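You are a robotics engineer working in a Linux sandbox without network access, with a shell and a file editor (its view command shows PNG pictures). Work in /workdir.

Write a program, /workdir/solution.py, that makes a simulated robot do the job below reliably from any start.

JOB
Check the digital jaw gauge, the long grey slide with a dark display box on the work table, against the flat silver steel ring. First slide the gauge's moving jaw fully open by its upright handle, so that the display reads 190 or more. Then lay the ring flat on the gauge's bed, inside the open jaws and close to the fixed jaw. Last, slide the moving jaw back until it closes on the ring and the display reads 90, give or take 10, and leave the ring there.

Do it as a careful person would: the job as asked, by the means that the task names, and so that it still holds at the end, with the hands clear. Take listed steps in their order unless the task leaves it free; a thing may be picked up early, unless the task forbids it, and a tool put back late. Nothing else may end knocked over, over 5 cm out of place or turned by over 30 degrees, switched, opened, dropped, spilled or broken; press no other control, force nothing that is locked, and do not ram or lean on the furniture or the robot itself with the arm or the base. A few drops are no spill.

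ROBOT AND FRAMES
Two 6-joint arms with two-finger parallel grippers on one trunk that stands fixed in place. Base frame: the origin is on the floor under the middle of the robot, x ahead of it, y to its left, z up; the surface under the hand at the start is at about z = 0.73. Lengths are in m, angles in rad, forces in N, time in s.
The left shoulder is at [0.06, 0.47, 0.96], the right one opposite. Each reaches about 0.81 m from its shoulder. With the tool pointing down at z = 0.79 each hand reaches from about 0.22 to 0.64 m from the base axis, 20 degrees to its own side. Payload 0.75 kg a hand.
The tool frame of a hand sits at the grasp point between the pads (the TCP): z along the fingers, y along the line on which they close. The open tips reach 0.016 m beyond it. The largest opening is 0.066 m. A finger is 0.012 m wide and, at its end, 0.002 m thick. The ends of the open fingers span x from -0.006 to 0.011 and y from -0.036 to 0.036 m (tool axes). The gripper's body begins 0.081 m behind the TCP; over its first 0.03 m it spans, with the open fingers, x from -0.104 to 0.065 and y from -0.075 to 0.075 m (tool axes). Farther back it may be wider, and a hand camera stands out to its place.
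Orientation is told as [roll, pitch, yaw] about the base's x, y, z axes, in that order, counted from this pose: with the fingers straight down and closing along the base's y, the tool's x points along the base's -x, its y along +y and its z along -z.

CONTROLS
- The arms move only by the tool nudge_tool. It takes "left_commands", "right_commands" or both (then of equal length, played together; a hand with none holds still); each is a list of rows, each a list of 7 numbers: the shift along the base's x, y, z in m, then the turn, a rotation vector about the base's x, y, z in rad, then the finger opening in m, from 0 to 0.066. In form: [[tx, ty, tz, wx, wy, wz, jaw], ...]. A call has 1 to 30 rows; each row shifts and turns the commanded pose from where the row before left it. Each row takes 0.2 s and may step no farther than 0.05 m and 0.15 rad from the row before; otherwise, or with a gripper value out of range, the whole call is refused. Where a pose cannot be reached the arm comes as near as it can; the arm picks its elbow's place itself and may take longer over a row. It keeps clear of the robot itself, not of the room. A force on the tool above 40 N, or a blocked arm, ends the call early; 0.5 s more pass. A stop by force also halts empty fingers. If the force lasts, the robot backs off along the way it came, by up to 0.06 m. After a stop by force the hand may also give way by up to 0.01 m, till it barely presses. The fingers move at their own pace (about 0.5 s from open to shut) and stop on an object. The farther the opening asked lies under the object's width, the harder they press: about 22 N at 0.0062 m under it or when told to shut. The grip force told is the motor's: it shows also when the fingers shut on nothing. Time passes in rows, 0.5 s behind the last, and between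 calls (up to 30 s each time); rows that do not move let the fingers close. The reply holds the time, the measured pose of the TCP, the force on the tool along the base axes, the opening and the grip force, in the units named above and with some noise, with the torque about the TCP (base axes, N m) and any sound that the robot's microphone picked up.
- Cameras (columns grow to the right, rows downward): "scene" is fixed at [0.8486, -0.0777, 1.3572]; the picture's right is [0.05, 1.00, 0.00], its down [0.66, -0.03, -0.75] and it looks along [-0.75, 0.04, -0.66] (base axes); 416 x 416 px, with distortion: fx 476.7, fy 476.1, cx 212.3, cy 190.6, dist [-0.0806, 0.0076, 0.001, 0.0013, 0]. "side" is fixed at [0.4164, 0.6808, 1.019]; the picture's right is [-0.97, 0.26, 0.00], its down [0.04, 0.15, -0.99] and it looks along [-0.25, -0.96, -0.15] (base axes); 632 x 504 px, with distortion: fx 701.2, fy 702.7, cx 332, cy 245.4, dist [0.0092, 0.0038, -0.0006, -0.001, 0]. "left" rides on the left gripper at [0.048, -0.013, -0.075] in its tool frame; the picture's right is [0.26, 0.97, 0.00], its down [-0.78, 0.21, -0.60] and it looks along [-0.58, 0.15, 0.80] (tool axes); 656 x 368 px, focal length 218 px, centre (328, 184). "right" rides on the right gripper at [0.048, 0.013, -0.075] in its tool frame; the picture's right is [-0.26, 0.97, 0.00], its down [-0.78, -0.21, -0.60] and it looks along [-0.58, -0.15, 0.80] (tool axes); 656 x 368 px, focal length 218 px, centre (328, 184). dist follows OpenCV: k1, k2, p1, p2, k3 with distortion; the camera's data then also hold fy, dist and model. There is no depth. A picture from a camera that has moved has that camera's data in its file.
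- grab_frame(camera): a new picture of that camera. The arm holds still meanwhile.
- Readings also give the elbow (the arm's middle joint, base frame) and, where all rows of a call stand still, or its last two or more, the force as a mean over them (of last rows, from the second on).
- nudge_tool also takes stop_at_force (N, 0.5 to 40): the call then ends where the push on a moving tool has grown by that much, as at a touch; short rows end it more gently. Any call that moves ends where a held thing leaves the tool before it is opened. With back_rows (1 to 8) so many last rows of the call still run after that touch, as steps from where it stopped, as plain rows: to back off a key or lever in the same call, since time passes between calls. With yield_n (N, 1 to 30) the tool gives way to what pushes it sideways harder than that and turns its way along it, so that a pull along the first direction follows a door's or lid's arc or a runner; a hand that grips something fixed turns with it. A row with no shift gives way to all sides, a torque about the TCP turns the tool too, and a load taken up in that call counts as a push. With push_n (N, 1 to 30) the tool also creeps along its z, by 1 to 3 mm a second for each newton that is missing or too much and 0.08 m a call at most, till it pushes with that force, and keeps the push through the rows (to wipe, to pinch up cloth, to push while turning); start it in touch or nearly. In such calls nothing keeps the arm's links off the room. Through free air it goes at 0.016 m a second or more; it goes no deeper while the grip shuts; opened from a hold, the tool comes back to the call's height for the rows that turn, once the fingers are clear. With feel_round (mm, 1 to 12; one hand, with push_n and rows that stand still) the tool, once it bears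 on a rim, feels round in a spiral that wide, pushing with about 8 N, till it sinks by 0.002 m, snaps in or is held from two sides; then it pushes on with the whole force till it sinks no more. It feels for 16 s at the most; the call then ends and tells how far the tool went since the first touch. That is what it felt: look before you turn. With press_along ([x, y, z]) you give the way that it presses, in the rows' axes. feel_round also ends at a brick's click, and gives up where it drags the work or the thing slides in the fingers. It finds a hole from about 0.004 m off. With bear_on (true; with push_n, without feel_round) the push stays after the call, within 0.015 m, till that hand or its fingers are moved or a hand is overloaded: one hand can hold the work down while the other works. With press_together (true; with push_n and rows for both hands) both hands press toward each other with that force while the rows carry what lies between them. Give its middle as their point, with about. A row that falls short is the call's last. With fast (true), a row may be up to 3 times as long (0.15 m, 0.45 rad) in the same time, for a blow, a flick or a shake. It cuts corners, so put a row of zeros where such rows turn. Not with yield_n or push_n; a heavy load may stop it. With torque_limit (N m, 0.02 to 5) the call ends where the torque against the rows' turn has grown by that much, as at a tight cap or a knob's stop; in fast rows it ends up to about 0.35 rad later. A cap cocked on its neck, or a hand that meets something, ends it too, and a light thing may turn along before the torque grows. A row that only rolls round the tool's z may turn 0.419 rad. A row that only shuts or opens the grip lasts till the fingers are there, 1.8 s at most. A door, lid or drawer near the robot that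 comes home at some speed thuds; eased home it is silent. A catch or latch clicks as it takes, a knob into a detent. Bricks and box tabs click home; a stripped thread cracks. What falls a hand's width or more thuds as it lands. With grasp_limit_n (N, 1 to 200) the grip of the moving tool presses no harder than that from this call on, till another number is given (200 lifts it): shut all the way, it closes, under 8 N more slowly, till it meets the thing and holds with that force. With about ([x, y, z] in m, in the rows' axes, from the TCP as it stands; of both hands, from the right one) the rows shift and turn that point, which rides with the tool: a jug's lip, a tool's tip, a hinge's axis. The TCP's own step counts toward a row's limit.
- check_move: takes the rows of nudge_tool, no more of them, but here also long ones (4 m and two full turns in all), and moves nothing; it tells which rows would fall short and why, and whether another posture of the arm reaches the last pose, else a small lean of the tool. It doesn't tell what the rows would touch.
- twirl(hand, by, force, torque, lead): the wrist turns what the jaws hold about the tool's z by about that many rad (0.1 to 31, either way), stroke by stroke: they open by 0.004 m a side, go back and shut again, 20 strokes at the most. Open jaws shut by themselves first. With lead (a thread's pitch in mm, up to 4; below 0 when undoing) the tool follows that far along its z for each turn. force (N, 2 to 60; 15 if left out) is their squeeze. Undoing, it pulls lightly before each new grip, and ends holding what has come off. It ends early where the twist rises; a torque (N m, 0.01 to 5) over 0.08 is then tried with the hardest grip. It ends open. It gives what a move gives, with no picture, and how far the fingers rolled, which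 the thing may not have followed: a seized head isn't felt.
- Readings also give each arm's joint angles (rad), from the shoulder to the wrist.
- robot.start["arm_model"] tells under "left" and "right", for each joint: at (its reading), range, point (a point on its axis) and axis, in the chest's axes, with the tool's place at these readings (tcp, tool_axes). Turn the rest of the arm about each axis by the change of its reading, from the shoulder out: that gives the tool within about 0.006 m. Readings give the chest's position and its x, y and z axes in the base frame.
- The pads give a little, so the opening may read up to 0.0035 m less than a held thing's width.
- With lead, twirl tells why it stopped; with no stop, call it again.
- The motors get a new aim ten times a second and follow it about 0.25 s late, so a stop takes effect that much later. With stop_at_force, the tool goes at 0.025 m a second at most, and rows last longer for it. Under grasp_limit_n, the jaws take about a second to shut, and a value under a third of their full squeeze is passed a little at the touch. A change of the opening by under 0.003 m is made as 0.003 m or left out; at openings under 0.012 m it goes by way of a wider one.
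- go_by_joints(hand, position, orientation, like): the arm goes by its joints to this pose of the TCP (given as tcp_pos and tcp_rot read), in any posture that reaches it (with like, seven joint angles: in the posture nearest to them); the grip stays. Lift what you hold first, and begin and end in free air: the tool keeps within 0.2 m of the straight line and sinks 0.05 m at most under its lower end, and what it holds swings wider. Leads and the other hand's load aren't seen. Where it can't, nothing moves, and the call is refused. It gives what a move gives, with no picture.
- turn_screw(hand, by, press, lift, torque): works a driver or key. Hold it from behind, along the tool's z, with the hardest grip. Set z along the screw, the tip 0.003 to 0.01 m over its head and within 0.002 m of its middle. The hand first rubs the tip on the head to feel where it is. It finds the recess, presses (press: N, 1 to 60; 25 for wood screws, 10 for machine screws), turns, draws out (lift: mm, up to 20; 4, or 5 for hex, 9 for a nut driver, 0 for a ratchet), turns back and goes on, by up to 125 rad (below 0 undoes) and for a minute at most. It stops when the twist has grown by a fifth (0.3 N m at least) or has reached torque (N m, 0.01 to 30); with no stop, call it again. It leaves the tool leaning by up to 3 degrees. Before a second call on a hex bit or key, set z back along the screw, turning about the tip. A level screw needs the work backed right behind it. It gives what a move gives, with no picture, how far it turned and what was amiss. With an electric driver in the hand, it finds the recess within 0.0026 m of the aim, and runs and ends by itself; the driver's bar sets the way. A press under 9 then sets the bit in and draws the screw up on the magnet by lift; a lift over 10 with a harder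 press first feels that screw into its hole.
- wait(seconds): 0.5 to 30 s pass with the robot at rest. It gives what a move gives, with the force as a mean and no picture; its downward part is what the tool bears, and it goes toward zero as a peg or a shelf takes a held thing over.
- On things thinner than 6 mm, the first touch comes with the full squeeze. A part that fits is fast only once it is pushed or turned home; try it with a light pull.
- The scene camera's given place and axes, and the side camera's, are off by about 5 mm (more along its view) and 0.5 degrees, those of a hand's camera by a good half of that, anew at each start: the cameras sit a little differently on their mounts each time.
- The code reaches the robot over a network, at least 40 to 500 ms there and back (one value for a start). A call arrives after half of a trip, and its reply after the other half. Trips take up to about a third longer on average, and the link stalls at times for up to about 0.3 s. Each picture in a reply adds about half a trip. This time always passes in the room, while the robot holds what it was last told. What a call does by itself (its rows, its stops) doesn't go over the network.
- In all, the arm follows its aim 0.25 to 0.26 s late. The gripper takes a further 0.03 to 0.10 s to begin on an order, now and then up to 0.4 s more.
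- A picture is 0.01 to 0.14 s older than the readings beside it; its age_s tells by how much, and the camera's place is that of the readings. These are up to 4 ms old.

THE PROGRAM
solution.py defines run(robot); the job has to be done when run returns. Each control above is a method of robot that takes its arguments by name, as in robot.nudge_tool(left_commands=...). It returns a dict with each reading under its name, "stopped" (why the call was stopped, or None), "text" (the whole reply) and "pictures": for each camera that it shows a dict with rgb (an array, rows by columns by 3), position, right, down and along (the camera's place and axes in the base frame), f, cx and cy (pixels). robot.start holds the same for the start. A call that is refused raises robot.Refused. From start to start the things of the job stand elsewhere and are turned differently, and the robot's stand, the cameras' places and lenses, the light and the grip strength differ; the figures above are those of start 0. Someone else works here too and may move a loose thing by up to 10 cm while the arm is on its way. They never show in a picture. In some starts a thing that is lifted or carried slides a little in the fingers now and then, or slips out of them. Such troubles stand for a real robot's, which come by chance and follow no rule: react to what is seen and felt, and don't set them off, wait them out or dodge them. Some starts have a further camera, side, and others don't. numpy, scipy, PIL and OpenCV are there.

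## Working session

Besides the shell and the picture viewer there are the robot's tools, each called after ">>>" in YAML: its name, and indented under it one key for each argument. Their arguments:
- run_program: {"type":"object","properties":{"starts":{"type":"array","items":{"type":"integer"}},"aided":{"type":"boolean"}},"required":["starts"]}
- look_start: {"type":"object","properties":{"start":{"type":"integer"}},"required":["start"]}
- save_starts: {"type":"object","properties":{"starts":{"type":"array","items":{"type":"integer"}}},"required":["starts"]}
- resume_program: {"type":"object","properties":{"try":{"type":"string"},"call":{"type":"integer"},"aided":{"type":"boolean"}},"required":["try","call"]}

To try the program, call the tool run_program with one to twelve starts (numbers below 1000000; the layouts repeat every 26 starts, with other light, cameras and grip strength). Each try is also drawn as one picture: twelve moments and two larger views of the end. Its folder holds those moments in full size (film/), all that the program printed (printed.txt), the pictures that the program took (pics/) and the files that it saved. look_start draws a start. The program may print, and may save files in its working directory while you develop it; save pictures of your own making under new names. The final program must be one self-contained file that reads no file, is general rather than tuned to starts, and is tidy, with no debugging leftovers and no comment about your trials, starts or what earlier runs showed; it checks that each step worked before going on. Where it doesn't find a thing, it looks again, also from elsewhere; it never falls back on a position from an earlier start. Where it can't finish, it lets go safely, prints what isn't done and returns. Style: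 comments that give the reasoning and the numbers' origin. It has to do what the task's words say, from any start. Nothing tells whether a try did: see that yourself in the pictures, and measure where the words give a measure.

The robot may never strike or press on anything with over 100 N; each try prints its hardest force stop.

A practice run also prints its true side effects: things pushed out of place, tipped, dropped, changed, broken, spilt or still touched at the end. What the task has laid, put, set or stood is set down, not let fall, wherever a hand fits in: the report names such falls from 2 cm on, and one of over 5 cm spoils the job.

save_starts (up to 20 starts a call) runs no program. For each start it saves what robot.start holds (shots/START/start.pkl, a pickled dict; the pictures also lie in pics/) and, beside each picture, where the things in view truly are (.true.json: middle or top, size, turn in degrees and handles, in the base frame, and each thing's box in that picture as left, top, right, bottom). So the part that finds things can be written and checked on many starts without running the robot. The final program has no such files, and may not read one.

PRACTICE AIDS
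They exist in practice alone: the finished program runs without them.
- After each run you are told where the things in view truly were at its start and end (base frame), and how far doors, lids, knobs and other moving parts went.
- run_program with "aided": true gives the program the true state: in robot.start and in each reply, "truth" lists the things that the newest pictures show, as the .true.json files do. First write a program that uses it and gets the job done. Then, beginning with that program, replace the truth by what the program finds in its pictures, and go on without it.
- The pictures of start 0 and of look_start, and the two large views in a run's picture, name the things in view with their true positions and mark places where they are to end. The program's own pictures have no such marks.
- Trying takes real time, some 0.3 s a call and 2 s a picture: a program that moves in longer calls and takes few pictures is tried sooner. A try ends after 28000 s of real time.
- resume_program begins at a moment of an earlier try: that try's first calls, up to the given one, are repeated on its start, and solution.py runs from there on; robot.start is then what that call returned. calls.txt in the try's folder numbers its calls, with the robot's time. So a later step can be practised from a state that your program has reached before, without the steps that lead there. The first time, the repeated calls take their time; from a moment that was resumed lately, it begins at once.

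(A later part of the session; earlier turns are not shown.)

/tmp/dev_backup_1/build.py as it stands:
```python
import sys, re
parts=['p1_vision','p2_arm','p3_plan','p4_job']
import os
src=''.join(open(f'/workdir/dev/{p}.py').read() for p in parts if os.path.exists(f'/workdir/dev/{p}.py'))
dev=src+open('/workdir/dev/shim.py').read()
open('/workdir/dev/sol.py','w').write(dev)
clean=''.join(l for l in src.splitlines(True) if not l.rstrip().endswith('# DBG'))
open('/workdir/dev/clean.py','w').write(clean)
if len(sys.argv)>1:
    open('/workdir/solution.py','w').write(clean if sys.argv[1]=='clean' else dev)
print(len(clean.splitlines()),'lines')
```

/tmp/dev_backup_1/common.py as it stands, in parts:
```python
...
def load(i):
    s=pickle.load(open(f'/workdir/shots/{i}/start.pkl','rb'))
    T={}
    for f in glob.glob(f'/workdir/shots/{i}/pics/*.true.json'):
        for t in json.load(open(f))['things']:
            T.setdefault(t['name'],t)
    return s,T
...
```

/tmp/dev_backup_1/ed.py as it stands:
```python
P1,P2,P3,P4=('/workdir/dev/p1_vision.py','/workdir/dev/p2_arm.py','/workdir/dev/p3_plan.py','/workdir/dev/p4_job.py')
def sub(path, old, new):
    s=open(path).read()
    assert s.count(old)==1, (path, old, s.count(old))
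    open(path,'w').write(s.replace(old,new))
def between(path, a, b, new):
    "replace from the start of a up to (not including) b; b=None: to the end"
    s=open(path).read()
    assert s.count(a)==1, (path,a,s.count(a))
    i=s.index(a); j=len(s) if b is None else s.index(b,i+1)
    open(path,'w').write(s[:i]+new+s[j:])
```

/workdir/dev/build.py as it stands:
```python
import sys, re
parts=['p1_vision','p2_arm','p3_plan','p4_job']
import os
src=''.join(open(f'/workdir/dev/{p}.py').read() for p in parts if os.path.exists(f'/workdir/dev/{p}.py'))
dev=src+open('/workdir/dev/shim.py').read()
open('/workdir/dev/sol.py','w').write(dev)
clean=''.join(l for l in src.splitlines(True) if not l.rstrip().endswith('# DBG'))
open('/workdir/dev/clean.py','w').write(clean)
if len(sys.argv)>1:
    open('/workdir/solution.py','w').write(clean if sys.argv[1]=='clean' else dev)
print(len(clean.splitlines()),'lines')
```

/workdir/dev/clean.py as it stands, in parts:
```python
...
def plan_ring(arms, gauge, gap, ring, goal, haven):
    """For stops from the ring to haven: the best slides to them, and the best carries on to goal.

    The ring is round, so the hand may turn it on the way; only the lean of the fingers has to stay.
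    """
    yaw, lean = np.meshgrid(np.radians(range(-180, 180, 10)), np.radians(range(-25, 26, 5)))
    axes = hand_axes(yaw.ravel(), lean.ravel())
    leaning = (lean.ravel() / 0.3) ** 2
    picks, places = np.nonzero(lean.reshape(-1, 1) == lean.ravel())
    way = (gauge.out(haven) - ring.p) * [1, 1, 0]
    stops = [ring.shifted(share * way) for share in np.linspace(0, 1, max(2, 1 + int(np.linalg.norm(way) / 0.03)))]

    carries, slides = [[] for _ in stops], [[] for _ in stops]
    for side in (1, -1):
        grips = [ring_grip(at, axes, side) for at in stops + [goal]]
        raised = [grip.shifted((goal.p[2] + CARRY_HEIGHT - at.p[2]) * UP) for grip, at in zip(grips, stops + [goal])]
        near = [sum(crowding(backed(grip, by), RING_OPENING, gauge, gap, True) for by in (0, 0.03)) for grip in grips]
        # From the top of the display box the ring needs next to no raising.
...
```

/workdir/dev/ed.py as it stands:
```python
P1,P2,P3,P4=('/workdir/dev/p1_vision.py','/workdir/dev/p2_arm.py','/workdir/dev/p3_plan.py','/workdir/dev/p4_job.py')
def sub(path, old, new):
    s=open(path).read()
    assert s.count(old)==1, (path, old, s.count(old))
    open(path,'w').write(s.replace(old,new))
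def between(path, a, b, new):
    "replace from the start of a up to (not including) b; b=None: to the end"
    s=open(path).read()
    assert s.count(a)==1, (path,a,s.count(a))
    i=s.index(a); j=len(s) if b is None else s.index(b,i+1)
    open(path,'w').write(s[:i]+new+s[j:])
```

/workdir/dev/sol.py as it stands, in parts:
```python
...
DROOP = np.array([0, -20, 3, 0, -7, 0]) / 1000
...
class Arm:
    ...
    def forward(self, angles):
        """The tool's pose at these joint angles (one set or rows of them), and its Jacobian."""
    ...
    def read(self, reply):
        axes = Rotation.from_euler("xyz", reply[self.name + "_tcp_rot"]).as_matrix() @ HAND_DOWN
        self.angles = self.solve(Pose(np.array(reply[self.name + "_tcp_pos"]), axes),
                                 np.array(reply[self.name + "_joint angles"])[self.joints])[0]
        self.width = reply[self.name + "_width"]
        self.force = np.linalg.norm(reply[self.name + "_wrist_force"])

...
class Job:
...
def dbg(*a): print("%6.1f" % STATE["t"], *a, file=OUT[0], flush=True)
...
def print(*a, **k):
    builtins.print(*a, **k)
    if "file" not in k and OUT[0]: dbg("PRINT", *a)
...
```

View /workdir/runs/030_start138/film.png

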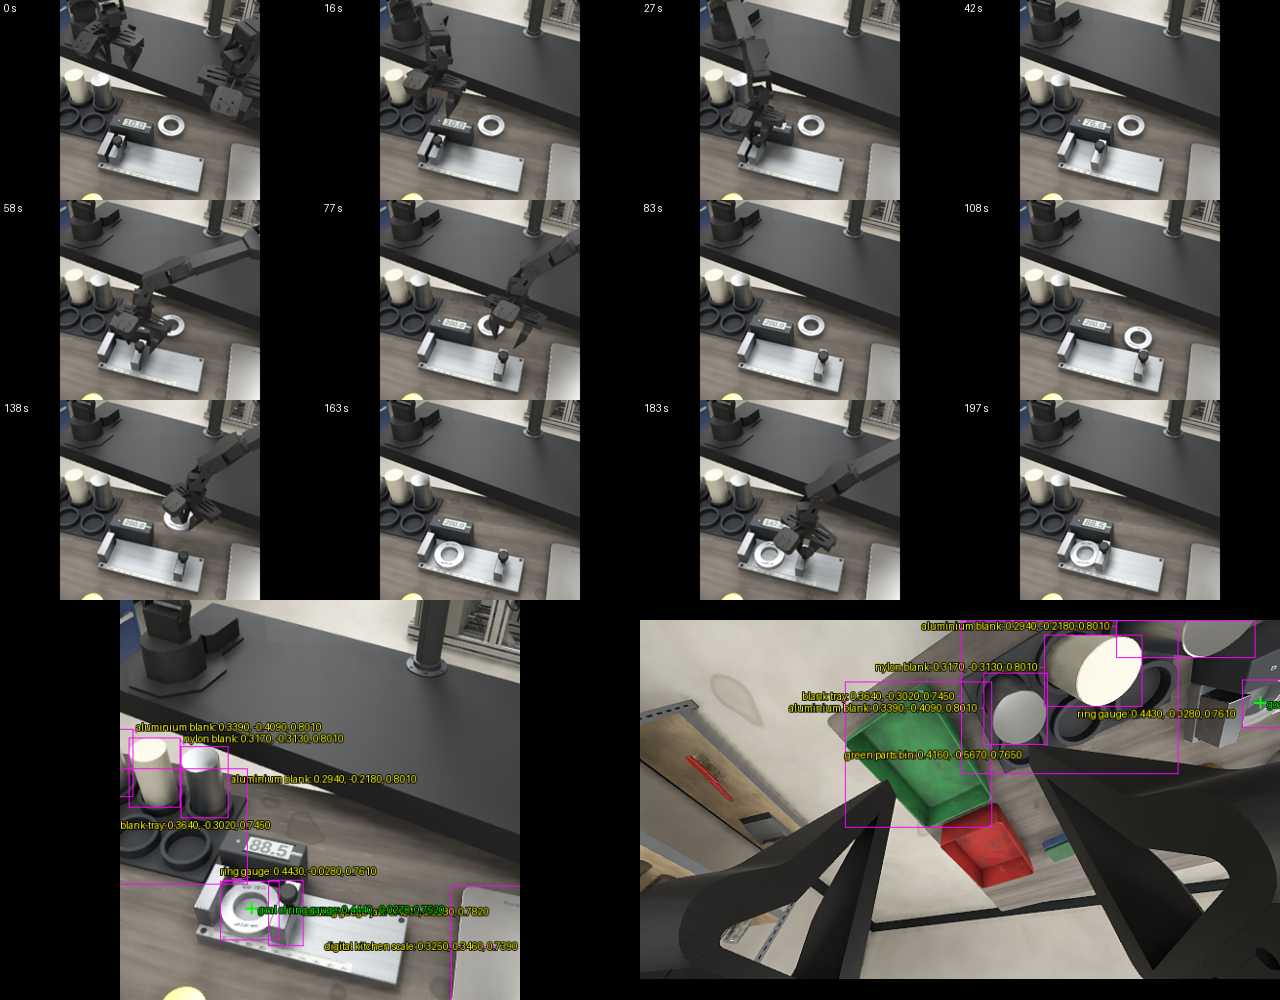

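```bash
cd /workdir; sed -n 58,66p runs/028_start138/calls.txt | cut -c1-150; cat > dev/resume.py <<'E'
"usage: resume.py RUN : solution.py = dev build that takes the arm models from that run's start"
import sys,pickle,base64,zlib
L=pickle.load(open(f'/workdir/runs/{sys.argv[1]}/log.pkl','rb'))
s=dict(L[0][2]); s['pictures']={k:v for k,v in s['pictures'].items() if k in('left','right')}
blob=base64.b64encode(zlib.compress(pickle.dumps(s))).decode()
src=open('/workdir/dev/sol.py').read()+f'''
import base64, zlib
_S0 = pickle.loads(zlib.decompress(base64.b64decode("{blob}")))
_init = Job.__init__
def _resumed(self, robot):
    now, robot.start = robot.start, _S0
    _init(self, robot)
    for arm in self.arms:
        arm.read(now); arm.aim = arm.forward(arm.angles + DROOP / 2)[0]
Job.__init__ = _resumed
'''
open('/workdir/solution.py','w').write(src)
E
python3 dev/resume.py 028_start138; ls -la solution.py
```

```text
58 93.2 s nudge_tool
59 93.3 s grab_frame
60 96.0 s nudge_tool
61 97.7 s nudge_tool
62 101.3 s nudge_tool
63 101.4 s grab_frame
64 124.5 s nudge_tool
65 128.1 s nudge_tool
66 128.2 s grab_frame
-rw-r--r-- 1 agent agent 1275734 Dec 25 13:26 solution.py
```

>>> resume_program:
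  try: "028_start138"
  call: 62
  aided: true

```text
start 138: the program ran to its end; ended at 240 s after 82 calls; force stops 1, the hardest at 40 N; side effects: none; picture: runs/031_start138/film.png
truly, at the start (base frame, m): sliding gauge jaw middle [0.449, -0.048, 0.782], slid to 0.19 (shut 0.0, open 0.2); ring gauge middle [0.267, 0.037, 0.739], turned 90.0 degrees; jaw gauge bed top [0.441, -0.017, 0.752], turned 103.0 degrees; aluminium blank middle [0.294, -0.218, 0.801], turned 90.0 degrees; digital kitchen scale middle [0.325, 0.346, 0.739], turned 103.0 degrees; stepped pin middle [0.529, 0.353, 0.792], turned 90.0 degrees; nylon blank middle [0.317, -0.313, 0.801], turned 90.0 degrees; digital kitchen scale tare button middle [0.396, 0.419, 0.749], slid to -0.0 (shut 0.0, open 0.002); aluminium blank middle [0.611, 0.136, 0.793], turned 90.0 degrees; stepped pin middle [0.62, 0.271, 0.792], turned 90.0 degrees; blank tray middle [0.364, -0.302, 0.745], turned 103.0 degrees; brass slug middle [0.616, -0.017, 0.75], turned 90.0 degrees; aluminium blank middle [0.339, -0.409, 0.801], turned 90.0 degrees; chip brush middle [0.128, 0.443, 0.738], turned -177.0 degrees; steel v-block middle [0.607, -0.286, 0.758], turned 107.0 degrees; steel slug middle [0.702, -0.12, 0.755], turned 90.0 degrees
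truly, at the end (base frame, m): sliding gauge jaw middle [0.43, 0.03, 0.782], slid to 0.1099 (shut 0.0, open 0.2); ring gauge middle [0.445, -0.027, 0.761], turned 133.0 degrees; jaw gauge bed top [0.441, -0.017, 0.752], turned 103.0 degrees; aluminium blank middle [0.339, -0.409, 0.801], turned 90.0 degrees; nylon blank middle [0.317, -0.313, 0.801], turned 90.0 degrees; digital kitchen scale middle [0.325, 0.346, 0.739], turned 103.0 degrees; green parts bin middle [0.416, -0.567, 0.765], turned 105.0 degrees; aluminium blank middle [0.294, -0.218, 0.801], turned 90.0 degrees; blank tray middle [0.364, -0.302, 0.745], turned 103.0 degrees; stepped pin middle [0.529, 0.353, 0.792], turned 90.0 degrees; marker pen middle [0.553, 0.646, 0.739], turned 163.0 degrees
truly, parts that move: sliding gauge jaw slides from 0 (shut) to 200 (open) mm: 190 at the start, -0 to 190 on the way, 109.9 at the end; digital kitchen scale tare button slides from 0 (shut) to 2 (open) mm: -0 at the start, -0 to -0 on the way, -0 at the end
Done: the jaw is closed on the ring, at a gap of 90 mm.
```

```bash
cd /workdir; awk '$1<185' runs/031_start138/dbg.txt | grep -v "follow\|mount\|grab_fr" | sed -e 's/  */ /g' | cut -c1-170 | head -80; ls runs/031_start138/pics | grep png | head -20
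```

```text
 102.4 #1 go_by_joints {'hand': 'left', 'position': [0.3020553311034778, 0.47182015341914163, 1.0469660778728613], 'orientation': [0.03922507853803287, -0.030993781803934
 103.2 #2 go_by_joints {'hand': 'right', 'position': [0.29046816637278966, -0.47422068334994383, 1.058673840913698], 'orientation': [-0.0470801729640282, -0.0799921753297
 103.2 register q 0.66 n 625 move [-0.1 -0. -5.9] [ 2.2 -10.8 0.7] gap None TRUE ring [180.7 237.8 -4. ] tilt 0 gap 200.0
 103.2 survey gap q 0.64 200.0
 103.2 register q 0.67 n 745 move [-0.1 -0.1 -0.3] [ 0.6 -1.5 0.1] gap 200.2 TRUE ring [180.7 237.8 -4. ] tilt 0 gap 200.0
 103.2 survey ring q 0.72 [181.9 236.4 -2.2] [0.1881 0.0562 0.7498] tilt [-9.6 3.5] gap 200.2 TRUE ring [180.7 237.8 -4. ] tilt 0 gap 200.0
 114.9 #4 left [0.4175, 0.0235, 0.924] F [-19.0, 24.5, -4.4] w 0.0657 0.2
 114.9 register q 0.71 n 515 move [-6.7 -3.7 -2.2] [ -9.8 -26.3 -37.2] gap 200.2 TRUE ring [180.7 237.8 -4. ] tilt 0 gap 200.0
 114.9 offsets [ -18.3 51.6 -105.7 14.7 75. 21.3] tcp in gauge [102.3 12.9 173.9]
 121.9 #6 left [0.2846, 0.06, 0.9188] F [-10.0, 14.1, -1.8] w 0.0446 0.2
 123.7 #7 left [0.2694, 0.0619, 0.9197] F [-9.5, 13.5, -0.7] w 0.0446 0.0
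 123.7 register q 0.00 n 0 move [0. 0. 0.] [0. 0. 0.] gap 200.2 TRUE ring [180.7 237.8 -4. ] tilt 0 gap 200.0
 123.7 ring q 0.78 [167.2 235.3 -3.2] tilt [11.2 12.9] moved [ 5.8 -13.5 0.8] TRUE ring [180.7 237.8 -4. ] tilt 0 gap 200.0
 126.1 #9 left [0.234, 0.0549, 0.8398] F [2.3, -2.2, 5.3] w 0.0446 0.0
 126.1 ring q 0.73 [180. 237.7 -2.8] tilt [-1. 2.] moved [ 0.7 -1.6 1.2] TRUE ring [180.7 237.8 -4. ] tilt 0 gap 200.0
 126.1 stage 0.09 miss [-0.9 2.7 -2.6] 5.8
 128.0 #11 left [0.2141, 0.0524, 0.797] F [1.6, -2.0, 5.8] w 0.0446 0.0
 128.0 ring q 0.71 [180.9 237.9 -3.9] tilt [-7.6 1.5] moved [ 0.2 -0.7 0.1] TRUE ring [180.7 237.8 -4. ] tilt 0 gap 200.0
 128.0 stage 0.04 miss [ 1.2 -0.1 -0.8] 9.5
 130.2 #13 left [0.1993, 0.0516, 0.7678] F [2.1, -2.4, 5.3] w 0.0446 0.1
 130.2 ring q 0.60 [180.9 237.8 -3.8] tilt [ 3.8 -4.8] moved [ 0.4 -0.7 0.2] TRUE ring [180.7 237.8 -4. ] tilt 0 gap 200.0
 130.2 stage 0.006 miss [ 0.5 -0.6 0.2] 8.7
 131.5 #15 left [0.1993, 0.0516, 0.7676] F [-0.9, 0.8, -2.6] w 0.0446 0.1
 132.7 #16 left [0.1996, 0.0512, 0.7674] F [4.1, -7.1, -3.3] w 0.0 25.1
 134.7 #17 left [0.1971, 0.0512, 0.7513] F [-3.5, 10.1, 8.5] w 0.0 24.8
 137.3 #18 left [0.2428, 0.0481, 0.7563] F [-5.4, 1.4, -2.0] w 0.0 24.7
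 139.7 #19 left [0.2538, 0.0493, 0.7983] F [-1.3, 0.4, -8.7] w 0.0 25.1
 141.5 #20 left [0.2875, 0.0498, 0.9243] F [-0.1, -0.2, -7.9] w 0.0 24.6
 148.1 #21 left [0.2998, 0.3453, 1.02] F [11.4, -6.9, 2.3] w 0.066 0.0
 151.3 #22 left [0.3045, 0.4658, 1.0491] F [-8.8, -1.0, -7.6] w 0.066 0.1
 151.3 register q 0.66 n 625 move [-0. -0. -5.9] [ 2.3 -11. 0.5] gap None TRUE ring [167.7 194.6 -4. ] tilt 0 gap 200.0
 151.3 survey gap q 0.63 200.0
 151.3 register q 0.67 n 745 move [-0.1 -0.1 -0.3] [ 0.7 -1.5 0.2] gap 200.2 TRUE ring [167.7 194.6 -4. ] tilt 0 gap 200.0
 151.3 survey ring q 0.97 [169.5 196.3 -4.2] [0.23 0.053 0.7478] tilt [12. 7.3] gap 200.2 TRUE ring [167.7 194.6 -4. ] tilt 0 gap 200.0
 151.3 option 7.9 own 7.9 left -1 True [55. -2. 18.] lean -25 yaw -120 -> -70
 151.3 option 12.0 own 2.7 left 1 False [134.6 190.8 -4. ] lean -15 yaw -180 -> -180
 151.3 option 15.7 own 3.4 left 1 False [ 99.7 185.5 -4. ] lean 0 yaw 90 -> 90
 151.3 option 20.2 own 5.2 right -1 False [ 64.9 180.3 -4. ] lean -10 yaw -170 -> -170
 151.3 option 16.3 own 7.1 left 1 False [ 30. 175. -4.] lean -10 yaw -170 -> -170
 151.3 option 7.9 own 7.9 left -1 True [55. -2. 18.] lean -25 yaw -120 -> -70
 151.3 option 9.9 own 2.6 left 1 False [193. 175.7 -4. ] lean -15 yaw -180 -> -180
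 151.3 option 10.3 own 2.6 left 1 False [216.5 155.4 -4. ] lean -15 yaw -180 -> -180
 151.3 option 11.6 own 2.8 left -1 False [240. 135. -4.] lean 0 yaw -90 -> -90
 163.3 #24 left [0.3028, 0.1039, 0.9242] F [-9.8, 10.9, -1.0] w 0.045 0.0
 163.3 register q 0.75 n 391 move [-4.2 2. -1.3] [ -1.6 -14.9 -13.4] gap 200.2 TRUE ring [167.7 194.6 -4. ] tilt 0 gap 200.0
 163.3 offsets [-24. 13. -31.5 9.8 54.9 22.2] tcp in gauge [204.9 107.4 176.1]
 163.3 ring q 0.94 [169.7 195.7 -3.7] tilt [16.9 -0.1] moved [0.3 0.3 0.3] TRUE ring [167.7 194.6 -4. ] tilt 0 gap 200.0
 166.1 #26 left [0.2769, 0.0662, 0.8266] F [1.5, 0.0, 5.5] w 0.045 0.1
 166.1 ring q 0.86 [168.2 196.5 -3.7] tilt [2.1 9.6] moved [-0.1 -1.4 0.3] TRUE ring [167.7 194.6 -4. ] tilt 0 gap 200.0
 166.1 stage 0.09 miss [ 0.8 -0.6 0.9] 13.2
 168.0 #28 left [0.2668, 0.0493, 0.7807] F [-6.6, 9.8, 6.3] w 0.045 0.1
 168.0 ring q 0.83 [168.8 196.5 -3.1] tilt [-4.3 -1.9] moved [-0.3 -0.8 0.9] TRUE ring [167.7 194.6 -4. ] tilt 0 gap 200.0
 168.0 stage 0.04 miss [ 1.5 0.3 -0.8] 6.2
 170.3 #30 left [0.2594, 0.0363, 0.7504] F [-5.9, 10.0, 6.7] w 0.045 0.0
 170.3 ring q 0.84 [169.2 196.1 -3.8] tilt [-0.7 -2.1] moved [ 0.1 -0.3 0.2] TRUE ring [167.7 194.6 -4. ] tilt 0 gap 200.0
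 170.3 stage 0.006 miss [ 1. -0.3 -0.4] 8.7
 171.7 #32 left [0.2588, 0.0331, 0.7455] F [-7.0, 12.9, 7.7] w 0.0446 0.0
 172.9 #33 left [0.2593, 0.0332, 0.7457] F [-1.5, 0.4, -3.6] w 0.045 0.1
 174.1 #34 left [0.2588, 0.0329, 0.7458] F [0.2, -1.0, -1.1] w 0.0211 31.9
 174.1 ring q 0.71 [167.9 192.5 -3.7] tilt [-9.4 -6.7] moved [ 2.7 -0.5 0.8] TRUE ring [167. 191.7 -4. ] tilt 0 gap 200.0
 174.1 held [ 1.5 -33.7 -0.2] [-423.9 -3.6 -905.7] w 21.1
 174.1 carry [112.9 194.5 -21.7] M 1.07
 175.8 #36 left [0.2733, 0.03, 0.762] F [-0.3, -0.7, -17.5] w 0.0205 31.0
 175.8 register q 0.53 n 59 move [ 0.6 -0.7 1.4] [ 12.7 3.2 -21.2] gap 200.2 TRUE ring [160. 179. 10.] tilt 6 gap 200.0
 175.8 offsets [-14.5 -5.3 7.6 27.4 10. 16.4] tcp in gauge [139.1 155.3 12. ]
 175.8 ring q 0.71 [162.2 180.7 8.4] tilt [-16.1 101. ] moved [-1.1 -0.6 -2.2] TRUE ring [160. 179. 10.] tilt 6 gap 200.0
 175.8 held [ 1.5 -34.4 2.2] [-354.1 -35.9 -934.5] w 20.5
 175.8 carry [107.2 182.7 -9.6] M 1.08
 180.3 #38 left [0.2764, 0.0266, 0.8559] F [2.6, 0.0, -16.4] w 0.0201 30.0
 180.3 register q 0.69 n 204 move [-3.6 -0.9 -2.1] [-16.6 -6.4 7.3] gap 200.2 TRUE ring [160. 174.9 102. ] tilt 4 gap 200.0
 180.3 offsets [-20.8 4.8 -21. 14. 46.8 22.2] tcp in gauge [136.1 150.3 107.5]
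 180.3 ring q 0.68 [160.8 174.7 103.4] tilt [15.2 45.4] moved [ 0.1 0.4 -2.8] TRUE ring [160. 174.9 102. ] tilt 4 gap 200.0
 180.3 held [ 2.8 -34.4 4.7] [-297.3 -45.3 -953.7] w 20.1
 180.3 carry [105.8 176.7 85.4] M 1.08
 184.0 #40 left [0.4402, 0.0356, 0.8551] F [-13.9, 14.2, -5.8] w 0.0201 29.8
 184.0 register q 0.82 n 79 move [-1.3 2.7 2.6] [19.7 6.2 15.7] gap 200.2 TRUE ring [103.3 22.7 100. ] tilt 3 gap 200.0
 184.0 offsets [-23.9 9.9 -16.3 36.3 24.2 -11. ] tcp in gauge [109.8 -12.4 102.9]
 184.0 ring q 0.70 [106.6 22.5 98.5] tilt [-27. 70.4] moved [-0.2 -0.6 -0.4] TRUE ring [103.3 22.7 100. ] tilt 3 gap 200.0
 184.0 held [ 2.5 -34.8 5.3] [-266.9 -41.6 -962.8] w 20.1
 184.0 carry [51.6 24.5 80.5] M 1.26
081_scene.png
084_left.png
088_left.png
090_left.png
092_left.png
095_left.png
106_scene.png
109_left.png
111_left.png
113_left.png
115_left.png
120_left.png
122_left.png
124_left.png
127_left.png
129_left.png
131_left.png
133_left.png
135_left.png
139_left.png
```

```bash
cd /workdir; awk '$1>184 && $1<215' runs/031_start138/dbg.txt | grep "held\|carry\|set down\|drag\|survey ring" | sed -e 's/  */ /g' | cut -c1-170; cat > dev/t38.py <<'E'
import glob,re,numpy as np
rows=[]
for f in sorted(glob.glob('/workdir/runs/*/dbg.txt')):
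    n=f.split('/')[-2]
    if int(n[:3])<18: continue
    L=open(f).read().split('\n'); seq=[]; last=None
    for l in L:
        m=re.search(r'held \[([^\]]*)\] \[([^\]]*)\] w',l)
        if m: last=np.r_[np.array(m.group(1).split(),float),np.array(m.group(2).split(),float)]
        if ' carry [' in l and last is not None: seq.append(last)
        if ('survey ring' in l or 'not in the fingers' in l) and seq:
            s=np.array(seq); rows.append((round(np.degrees(np.arcsin(s[0,3]/1000))),n,len(s),np.round(np.degrees(np.arcsin(s[-1,3]/1000)-np.arcsin(s[0,3]/1000)),1),np.round(s[-1,2]-s[0,2],1),np.round(np.degrees((s[-1,4]-s[0,4])/1000),1),'LOST' if 'fingers' in l else '')); seq=[]
for r in sorted(rows): print(*r)
E
python3 dev/t38.py
```

```text
 186.0 held [ 2.5 -34.8 5.5] [-259.8 -40.4 -964.8] w 20.1
 186.0 carry [12. 3.8 87.8] M 1.38
 188.5 held [ 2.9 -34.9 4.8] [-272.5 -51.6 -960.8] w 20.1
 188.5 carry [ 5.6 0.1 57.7] M 1.40
 190.9 held [ 2.5 -34.8 5.3] [-262.9 -39.3 -964. ] w 20.1
 190.9 carry [ 3.1 -2. 26.6] M 1.41
 193.0 held [ 2.5 -34.8 5.3] [-260.5 -40.8 -964.6] w 20.1
 193.0 carry [-2. -0.2 8.3] M 1.42
 194.7 set down [ -2.1 -0.3 -10.6]
 195.9 set down [ 1.1 -1.7 -0.2]
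 195.9 held [ 2.1 -34.8 3.9] [-306.8 -28.1 -951.4] w 20.1
 195.9 drag [0.4 3.7]
 207.1 survey ring q 0.87 [49.1 -0. 16.2] [ 0.448 -0.0209 0.7682] tilt [21.3 4.5] gap 200.2 TRUE ring [49.5 -1.8 18. ] tilt 0 gap 200.0
-26 020_start48 2 -0.1 14.5 -0.7 LOST
-26 028_start130 8 7.7 4.2 -3.2 
-26 028_start154 7 18.0 7.4 1.9 
-25 018_start45 16 15.5 -1.7 1.1 
-25 023_start8 2 0.6 9.3 0.5 
-25 031_start138 8 10.0 5.5 -2.1 
-22 020_start46 9 1.2 1.0 -0.4 
-21 022_start71 8 3.6 2.8 -1.9 
-20 020_start45 8 0.6 0.1 0.4 
-20 026_start123 9 -0.1 -0.3 0.1 
-20 027_start123 9 3.9 1.0 0.1 
-20 027_start45 8 1.8 1.7 -1.6 
-20 028_start135 8 1.6 1.1 0.5 
-20 028_start149 8 1.9 1.6 -0.1 
-20 028_start150 8 0.5 0.4 -1.3 
-19 020_start57 8 1.1 -0.2 0.5 
-16 018_start38 8 0.6 0.8 -0.5 
-16 021_start11 2 0.5 0.2 -0.6 LOST
-16 022_start64 10 0.0 0.2 -0.4 
-15 018_start43 7 -0.3 -0.2 0.9 
-15 020_start47 9 -0.1 0.3 -1.5 
-15 021_start7 2 1.2 1.1 0.0 LOST
-15 022_start62 9 -1.2 1.2 -1.3 
-15 022_start63 9 1.4 0.7 -0.8 
-15 022_start64 2 0.7 0.4 0.6 LOST
-15 022_start68 9 -0.9 0.1 -0.7 
-15 022_start69 9 0.7 0.3 -0.0 
-15 023_start11 2 0.5 0.2 -0.3 LOST
-15 023_start11 6 -1.2 0.4 -0.6 
-14 022_start70 8 -0.8 0.6 -1.2 
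-11 018_start34 7 3.5 2.7 -0.2 
-11 023_start8 2 0.3 0.1 0.3 LOST
-11 028_start147 8 -0.1 0.6 -0.2 
-10 018_start35 8 -0.5 -0.4 -0.4 
-10 018_start36 2 0.4 0.2 0.0 LOST
-10 018_start36 7 6.6 5.8 0.0 
-10 018_start37 7 0.6 0.7 -0.6 
-10 018_start42 7 -0.6 0.2 -0.6 
-10 020_start34 9 3.0 3.0 -0.8 
-10 020_start36 8 -2.0 0.7 -0.6 
-10 021_start13 9 0.3 -0.1 0.7 
-10 022_start61 8 -1.2 -0.3 -1.2 
-10 028_start136 8 -1.3 0.3 -0.8 
-10 030_start138 8 0.1 0.2 0.4 
-10 030_start8 8 -0.3 1.0 0.9 
-6 020_start51 8 -0.8 0.7 -0.7 
-5 018_start39 7 -1.2 0.1 -1.0 
-5 018_start40 7 1.5 2.3 -0.1 
-5 020_start48 8 -0.9 0.0 -0.9 
-5 020_start49 8 -0.9 -0.2 -0.8 
-5 020_start50 8 -1.3 -0.1 -1.1 
-5 021_start1 2 0.1 0.1 0.0 LOST
-5 021_start13 2 -0.1 0.1 0.2 LOST
-5 021_start14 2 -0.7 -0.3 0.3 LOST
-5 021_start2 2 -0.1 0.1 0.1 LOST
-5 021_start3 2 0.0 0.1 -0.0 LOST
-5 021_start4 2 0.0 0.1 0.0 LOST
-5 022_start60 8 -0.0 0.5 -1.0 
-5 022_start66 8 -0.7 -0.3 0.3 
-5 023_start14 3 -0.8 -0.4 0.1 LOST
-5 023_start3 6 -1.6 0.0 -1.5 
-5 028_start155 8 -0.5 0.5 0.7 
-4 022_start65 8 -1.3 0.2 -1.0 
-4 022_start67 9 -1.2 0.0 -1.0 
-4 023_start3 2 0.0 0.0 -0.0 LOST
-4 023_start8 8 -0.6 0.9 0.1 
-4 027_start117 8 -1.1 0.1 -1.1 
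-4 028_start143 8 -1.4 0.0 -1.0 
0 018_start41 7 -1.0 0.2 -1.0 
0 020_start51 2 -0.6 0.0 -0.4 LOST
0 027_start118 9 -0.8 0.1 -1.0 
10 018_start44 10 3.2 -0.5 3.0 
20 027_start19 8 -12.6 9.9 2.3 
```

```bash
cd /workdir; export OMP_NUM_THREADS=1; python3 dev/build.py clean; (python3 dev/t8.py 0 > /tmp/b0.txt &  python3 dev/t8.py 1 > /tmp/b1.txt; wait); sort -n /tmp/b0.txt /tmp/b1.txt | cut -c1-200
```

```text
1316 lines
 0 slide -141 mm r -1 lean -10 yaw -170 | carry 4.1 r -1 lean  -5 yaw   -0 ->   20 M 1.06 1.33 dev [0. 0. 0.] q3 [1.6 0.9 1. ] t 12.9
 1 carry 2.1 r -1 lean  -5 yaw   10 ->   10 M 1.01 1.29 dev [0. 0. 0.] q3 [1.7 1.1 1.1] t 7.2
 2 carry 4.4 r -1 lean  -5 yaw   90 ->   20 M 1.06 1.33 dev [0. 0. 0.] q3 [1.7 0.9 1. ] t 6.7
 3 carry 3.3 r -1 lean  -5 yaw   -0 ->   20 M 1.01 1.33 dev [0. 0. 0.] q3 [1.7 0.9 1. ] t 7.3
 4 carry 2.3 r -1 lean  -5 yaw   10 ->   10 M 1.04 1.29 dev [0. 0. 0.] q3 [1.7 1.1 1.1] t 7.2
 5 carry 4.6 l +1 lean -20 yaw -180 -> -130 M 0.70 0.91 dev [0. 0. 0.] q3 [2.2 1.9 1.9] t 7.0
 6 carry 5.5 l -1 lean -10 yaw   -0 ->   -0 M 1.11 1.39 dev [0. 0. 0.] q3 [1.6 0.8 0.9] t 5.9
 7 slide -105 mm r -1 lean  -5 yaw   -0 | carry 4.7 r -1 lean -15 yaw   10 ->   20 M 1.05 1.37 dev [0. 0. 0.] q3 [1.7 0.9 1. ] t 14.9
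 8 carry 6.3 l -1 lean -10 yaw  -70 ->  -10 M 1.11 1.39 dev [0. 0. 0.] q3 [1.6 0.8 0.9] t 6.1
 9 slide  -31 mm r +1 lean  -5 yaw   -0 | carry 5.8 r -1 lean -15 yaw  100 ->   20 M 1.11 1.37 dev [0. 0. 0.] q3 [1.7 0.9 1. ] t 15.2
10 slide  -72 mm r +1 lean   0 yaw   90 | carry 4.8 r -1 lean -15 yaw   -0 ->   20 M 1.05 1.37 dev [0. 0. 0.] q3 [1.7 0.9 1. ] t 15.0
11 slide  -39 mm r -1 lean  -5 yaw   -0 | carry 4.8 r -1 lean -15 yaw   10 ->   20 M 1.06 1.37 dev [0. 0. 0.] q3 [1.7 0.9 1. ] t 15.2
12 slide -119 mm r -1 lean   0 yaw   90 | carry 4.6 r -1 lean -15 yaw   -0 ->   20 M 1.04 1.37 dev [0. 0. 0.] q3 [1.7 0.9 1. ] t 15.2
13 slide -103 mm r -1 lean -20 yaw -180 | carry 3.0 r -1 lean  -5 yaw   -0 ->   20 M 1.02 1.33 dev [0. 0. 0.] q3 [1.7 0.9 1. ] t 18.8
14 carry 2.9 r +1 lean  -5 yaw   90 ->  100 M 1.01 1.30 dev [0. 0. 0.] q3 [1.7 1.  1. ] t 9.8
15 carry 2.3 r -1 lean  -5 yaw   -0 ->   10 M 0.98 1.29 dev [0. 0. 0.] q3 [1.8 1.1 1.1] t 9.1
16 slide -135 mm r -1 lean   0 yaw   90 | carry 4.6 r -1 lean -15 yaw   -0 ->   20 M 1.04 1.37 dev [0. 0. 0.] q3 [1.7 0.9 1. ] t 18.5
17 slide  +70 mm l -1 lean   0 yaw  -90 | carry 6.2 l -1 lean -10 yaw  -80 ->  -10 M 1.05 1.39 dev [0. 0. 0.] q3 [1.7 0.8 0.9] t 15.2
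18 carry 4.7 r -1 lean -15 yaw   -0 ->   20 M 1.05 1.37 dev [0. 0. 0.] q3 [1.7 0.9 1. ] t 9.0
19 slide  -31 mm l -1 lean  -5 yaw   -0 | carry 8.4 l -1 lean -20 yaw   -0 ->  -10 M 1.15 1.44 dev [0. 0. 0.] q3 [1.6 0.8 0.8] t 16.1
20 carry 10.4 r -1 lean -20 yaw  120 ->   20 M 1.12 1.43 dev [0. 0. 0.] q3 [1.6 0.7 0.8] t 8.9
21 slide  -95 mm r -1 lean  -5 yaw   -0 | carry 4.7 r -1 lean -15 yaw   10 ->   20 M 1.06 1.37 dev [0. 0. 0.] q3 [1.7 0.9 1. ] t 18.0
22 slide -127 mm r -1 lean   5 yaw   -0 | carry 3.4 r -1 lean  -5 yaw   -0 ->   20 M 1.00 1.33 dev [0. 0. 0.] q3 [1.7 0.9 1. ] t 17.3
23 slide -101 mm r -1 lean   0 yaw   -0 | carry 3.4 r -1 lean  -5 yaw   -0 ->   20 M 1.00 1.33 dev [0. 0. 0.] q3 [1.7 0.9 1. ] t 16.9
24 slide -161 mm r +1 lean   0 yaw   10 | carry 3.7 r -1 lean  -5 yaw   -0 ->   20 M 1.07 1.33 dev [0. 0. 0.] q3 [1.6 0.9 1. ] t 16.9
25 carry 2.8 r -1 lean   0 yaw   -0 ->   10 M 0.95 1.28 dev [0. 0. 0.] q3 [1.8 1.  1.1] t 10.3
```

```bash
cd /workdir; export OMP_NUM_THREADS=1; python3 - <<'E'
import sys; sys.path.insert(0,'dev')
from ed import *
sub(P3,'''    picks, places = np.nonzero(lean.reshape(-1, 1) == lean.ravel())
''','''    # Beyond -10 and 20 degrees the pads have so little of the wall that a lifted ring turns between them.
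    firm = np.abs(np.degrees(lean.ravel()) - 5) < 16
    picks, places = np.nonzero((lean.reshape(-1, 1) == lean.ravel()) & firm)
''')
E
python3 dev/build.py dev
```

```text
1318 lines
```

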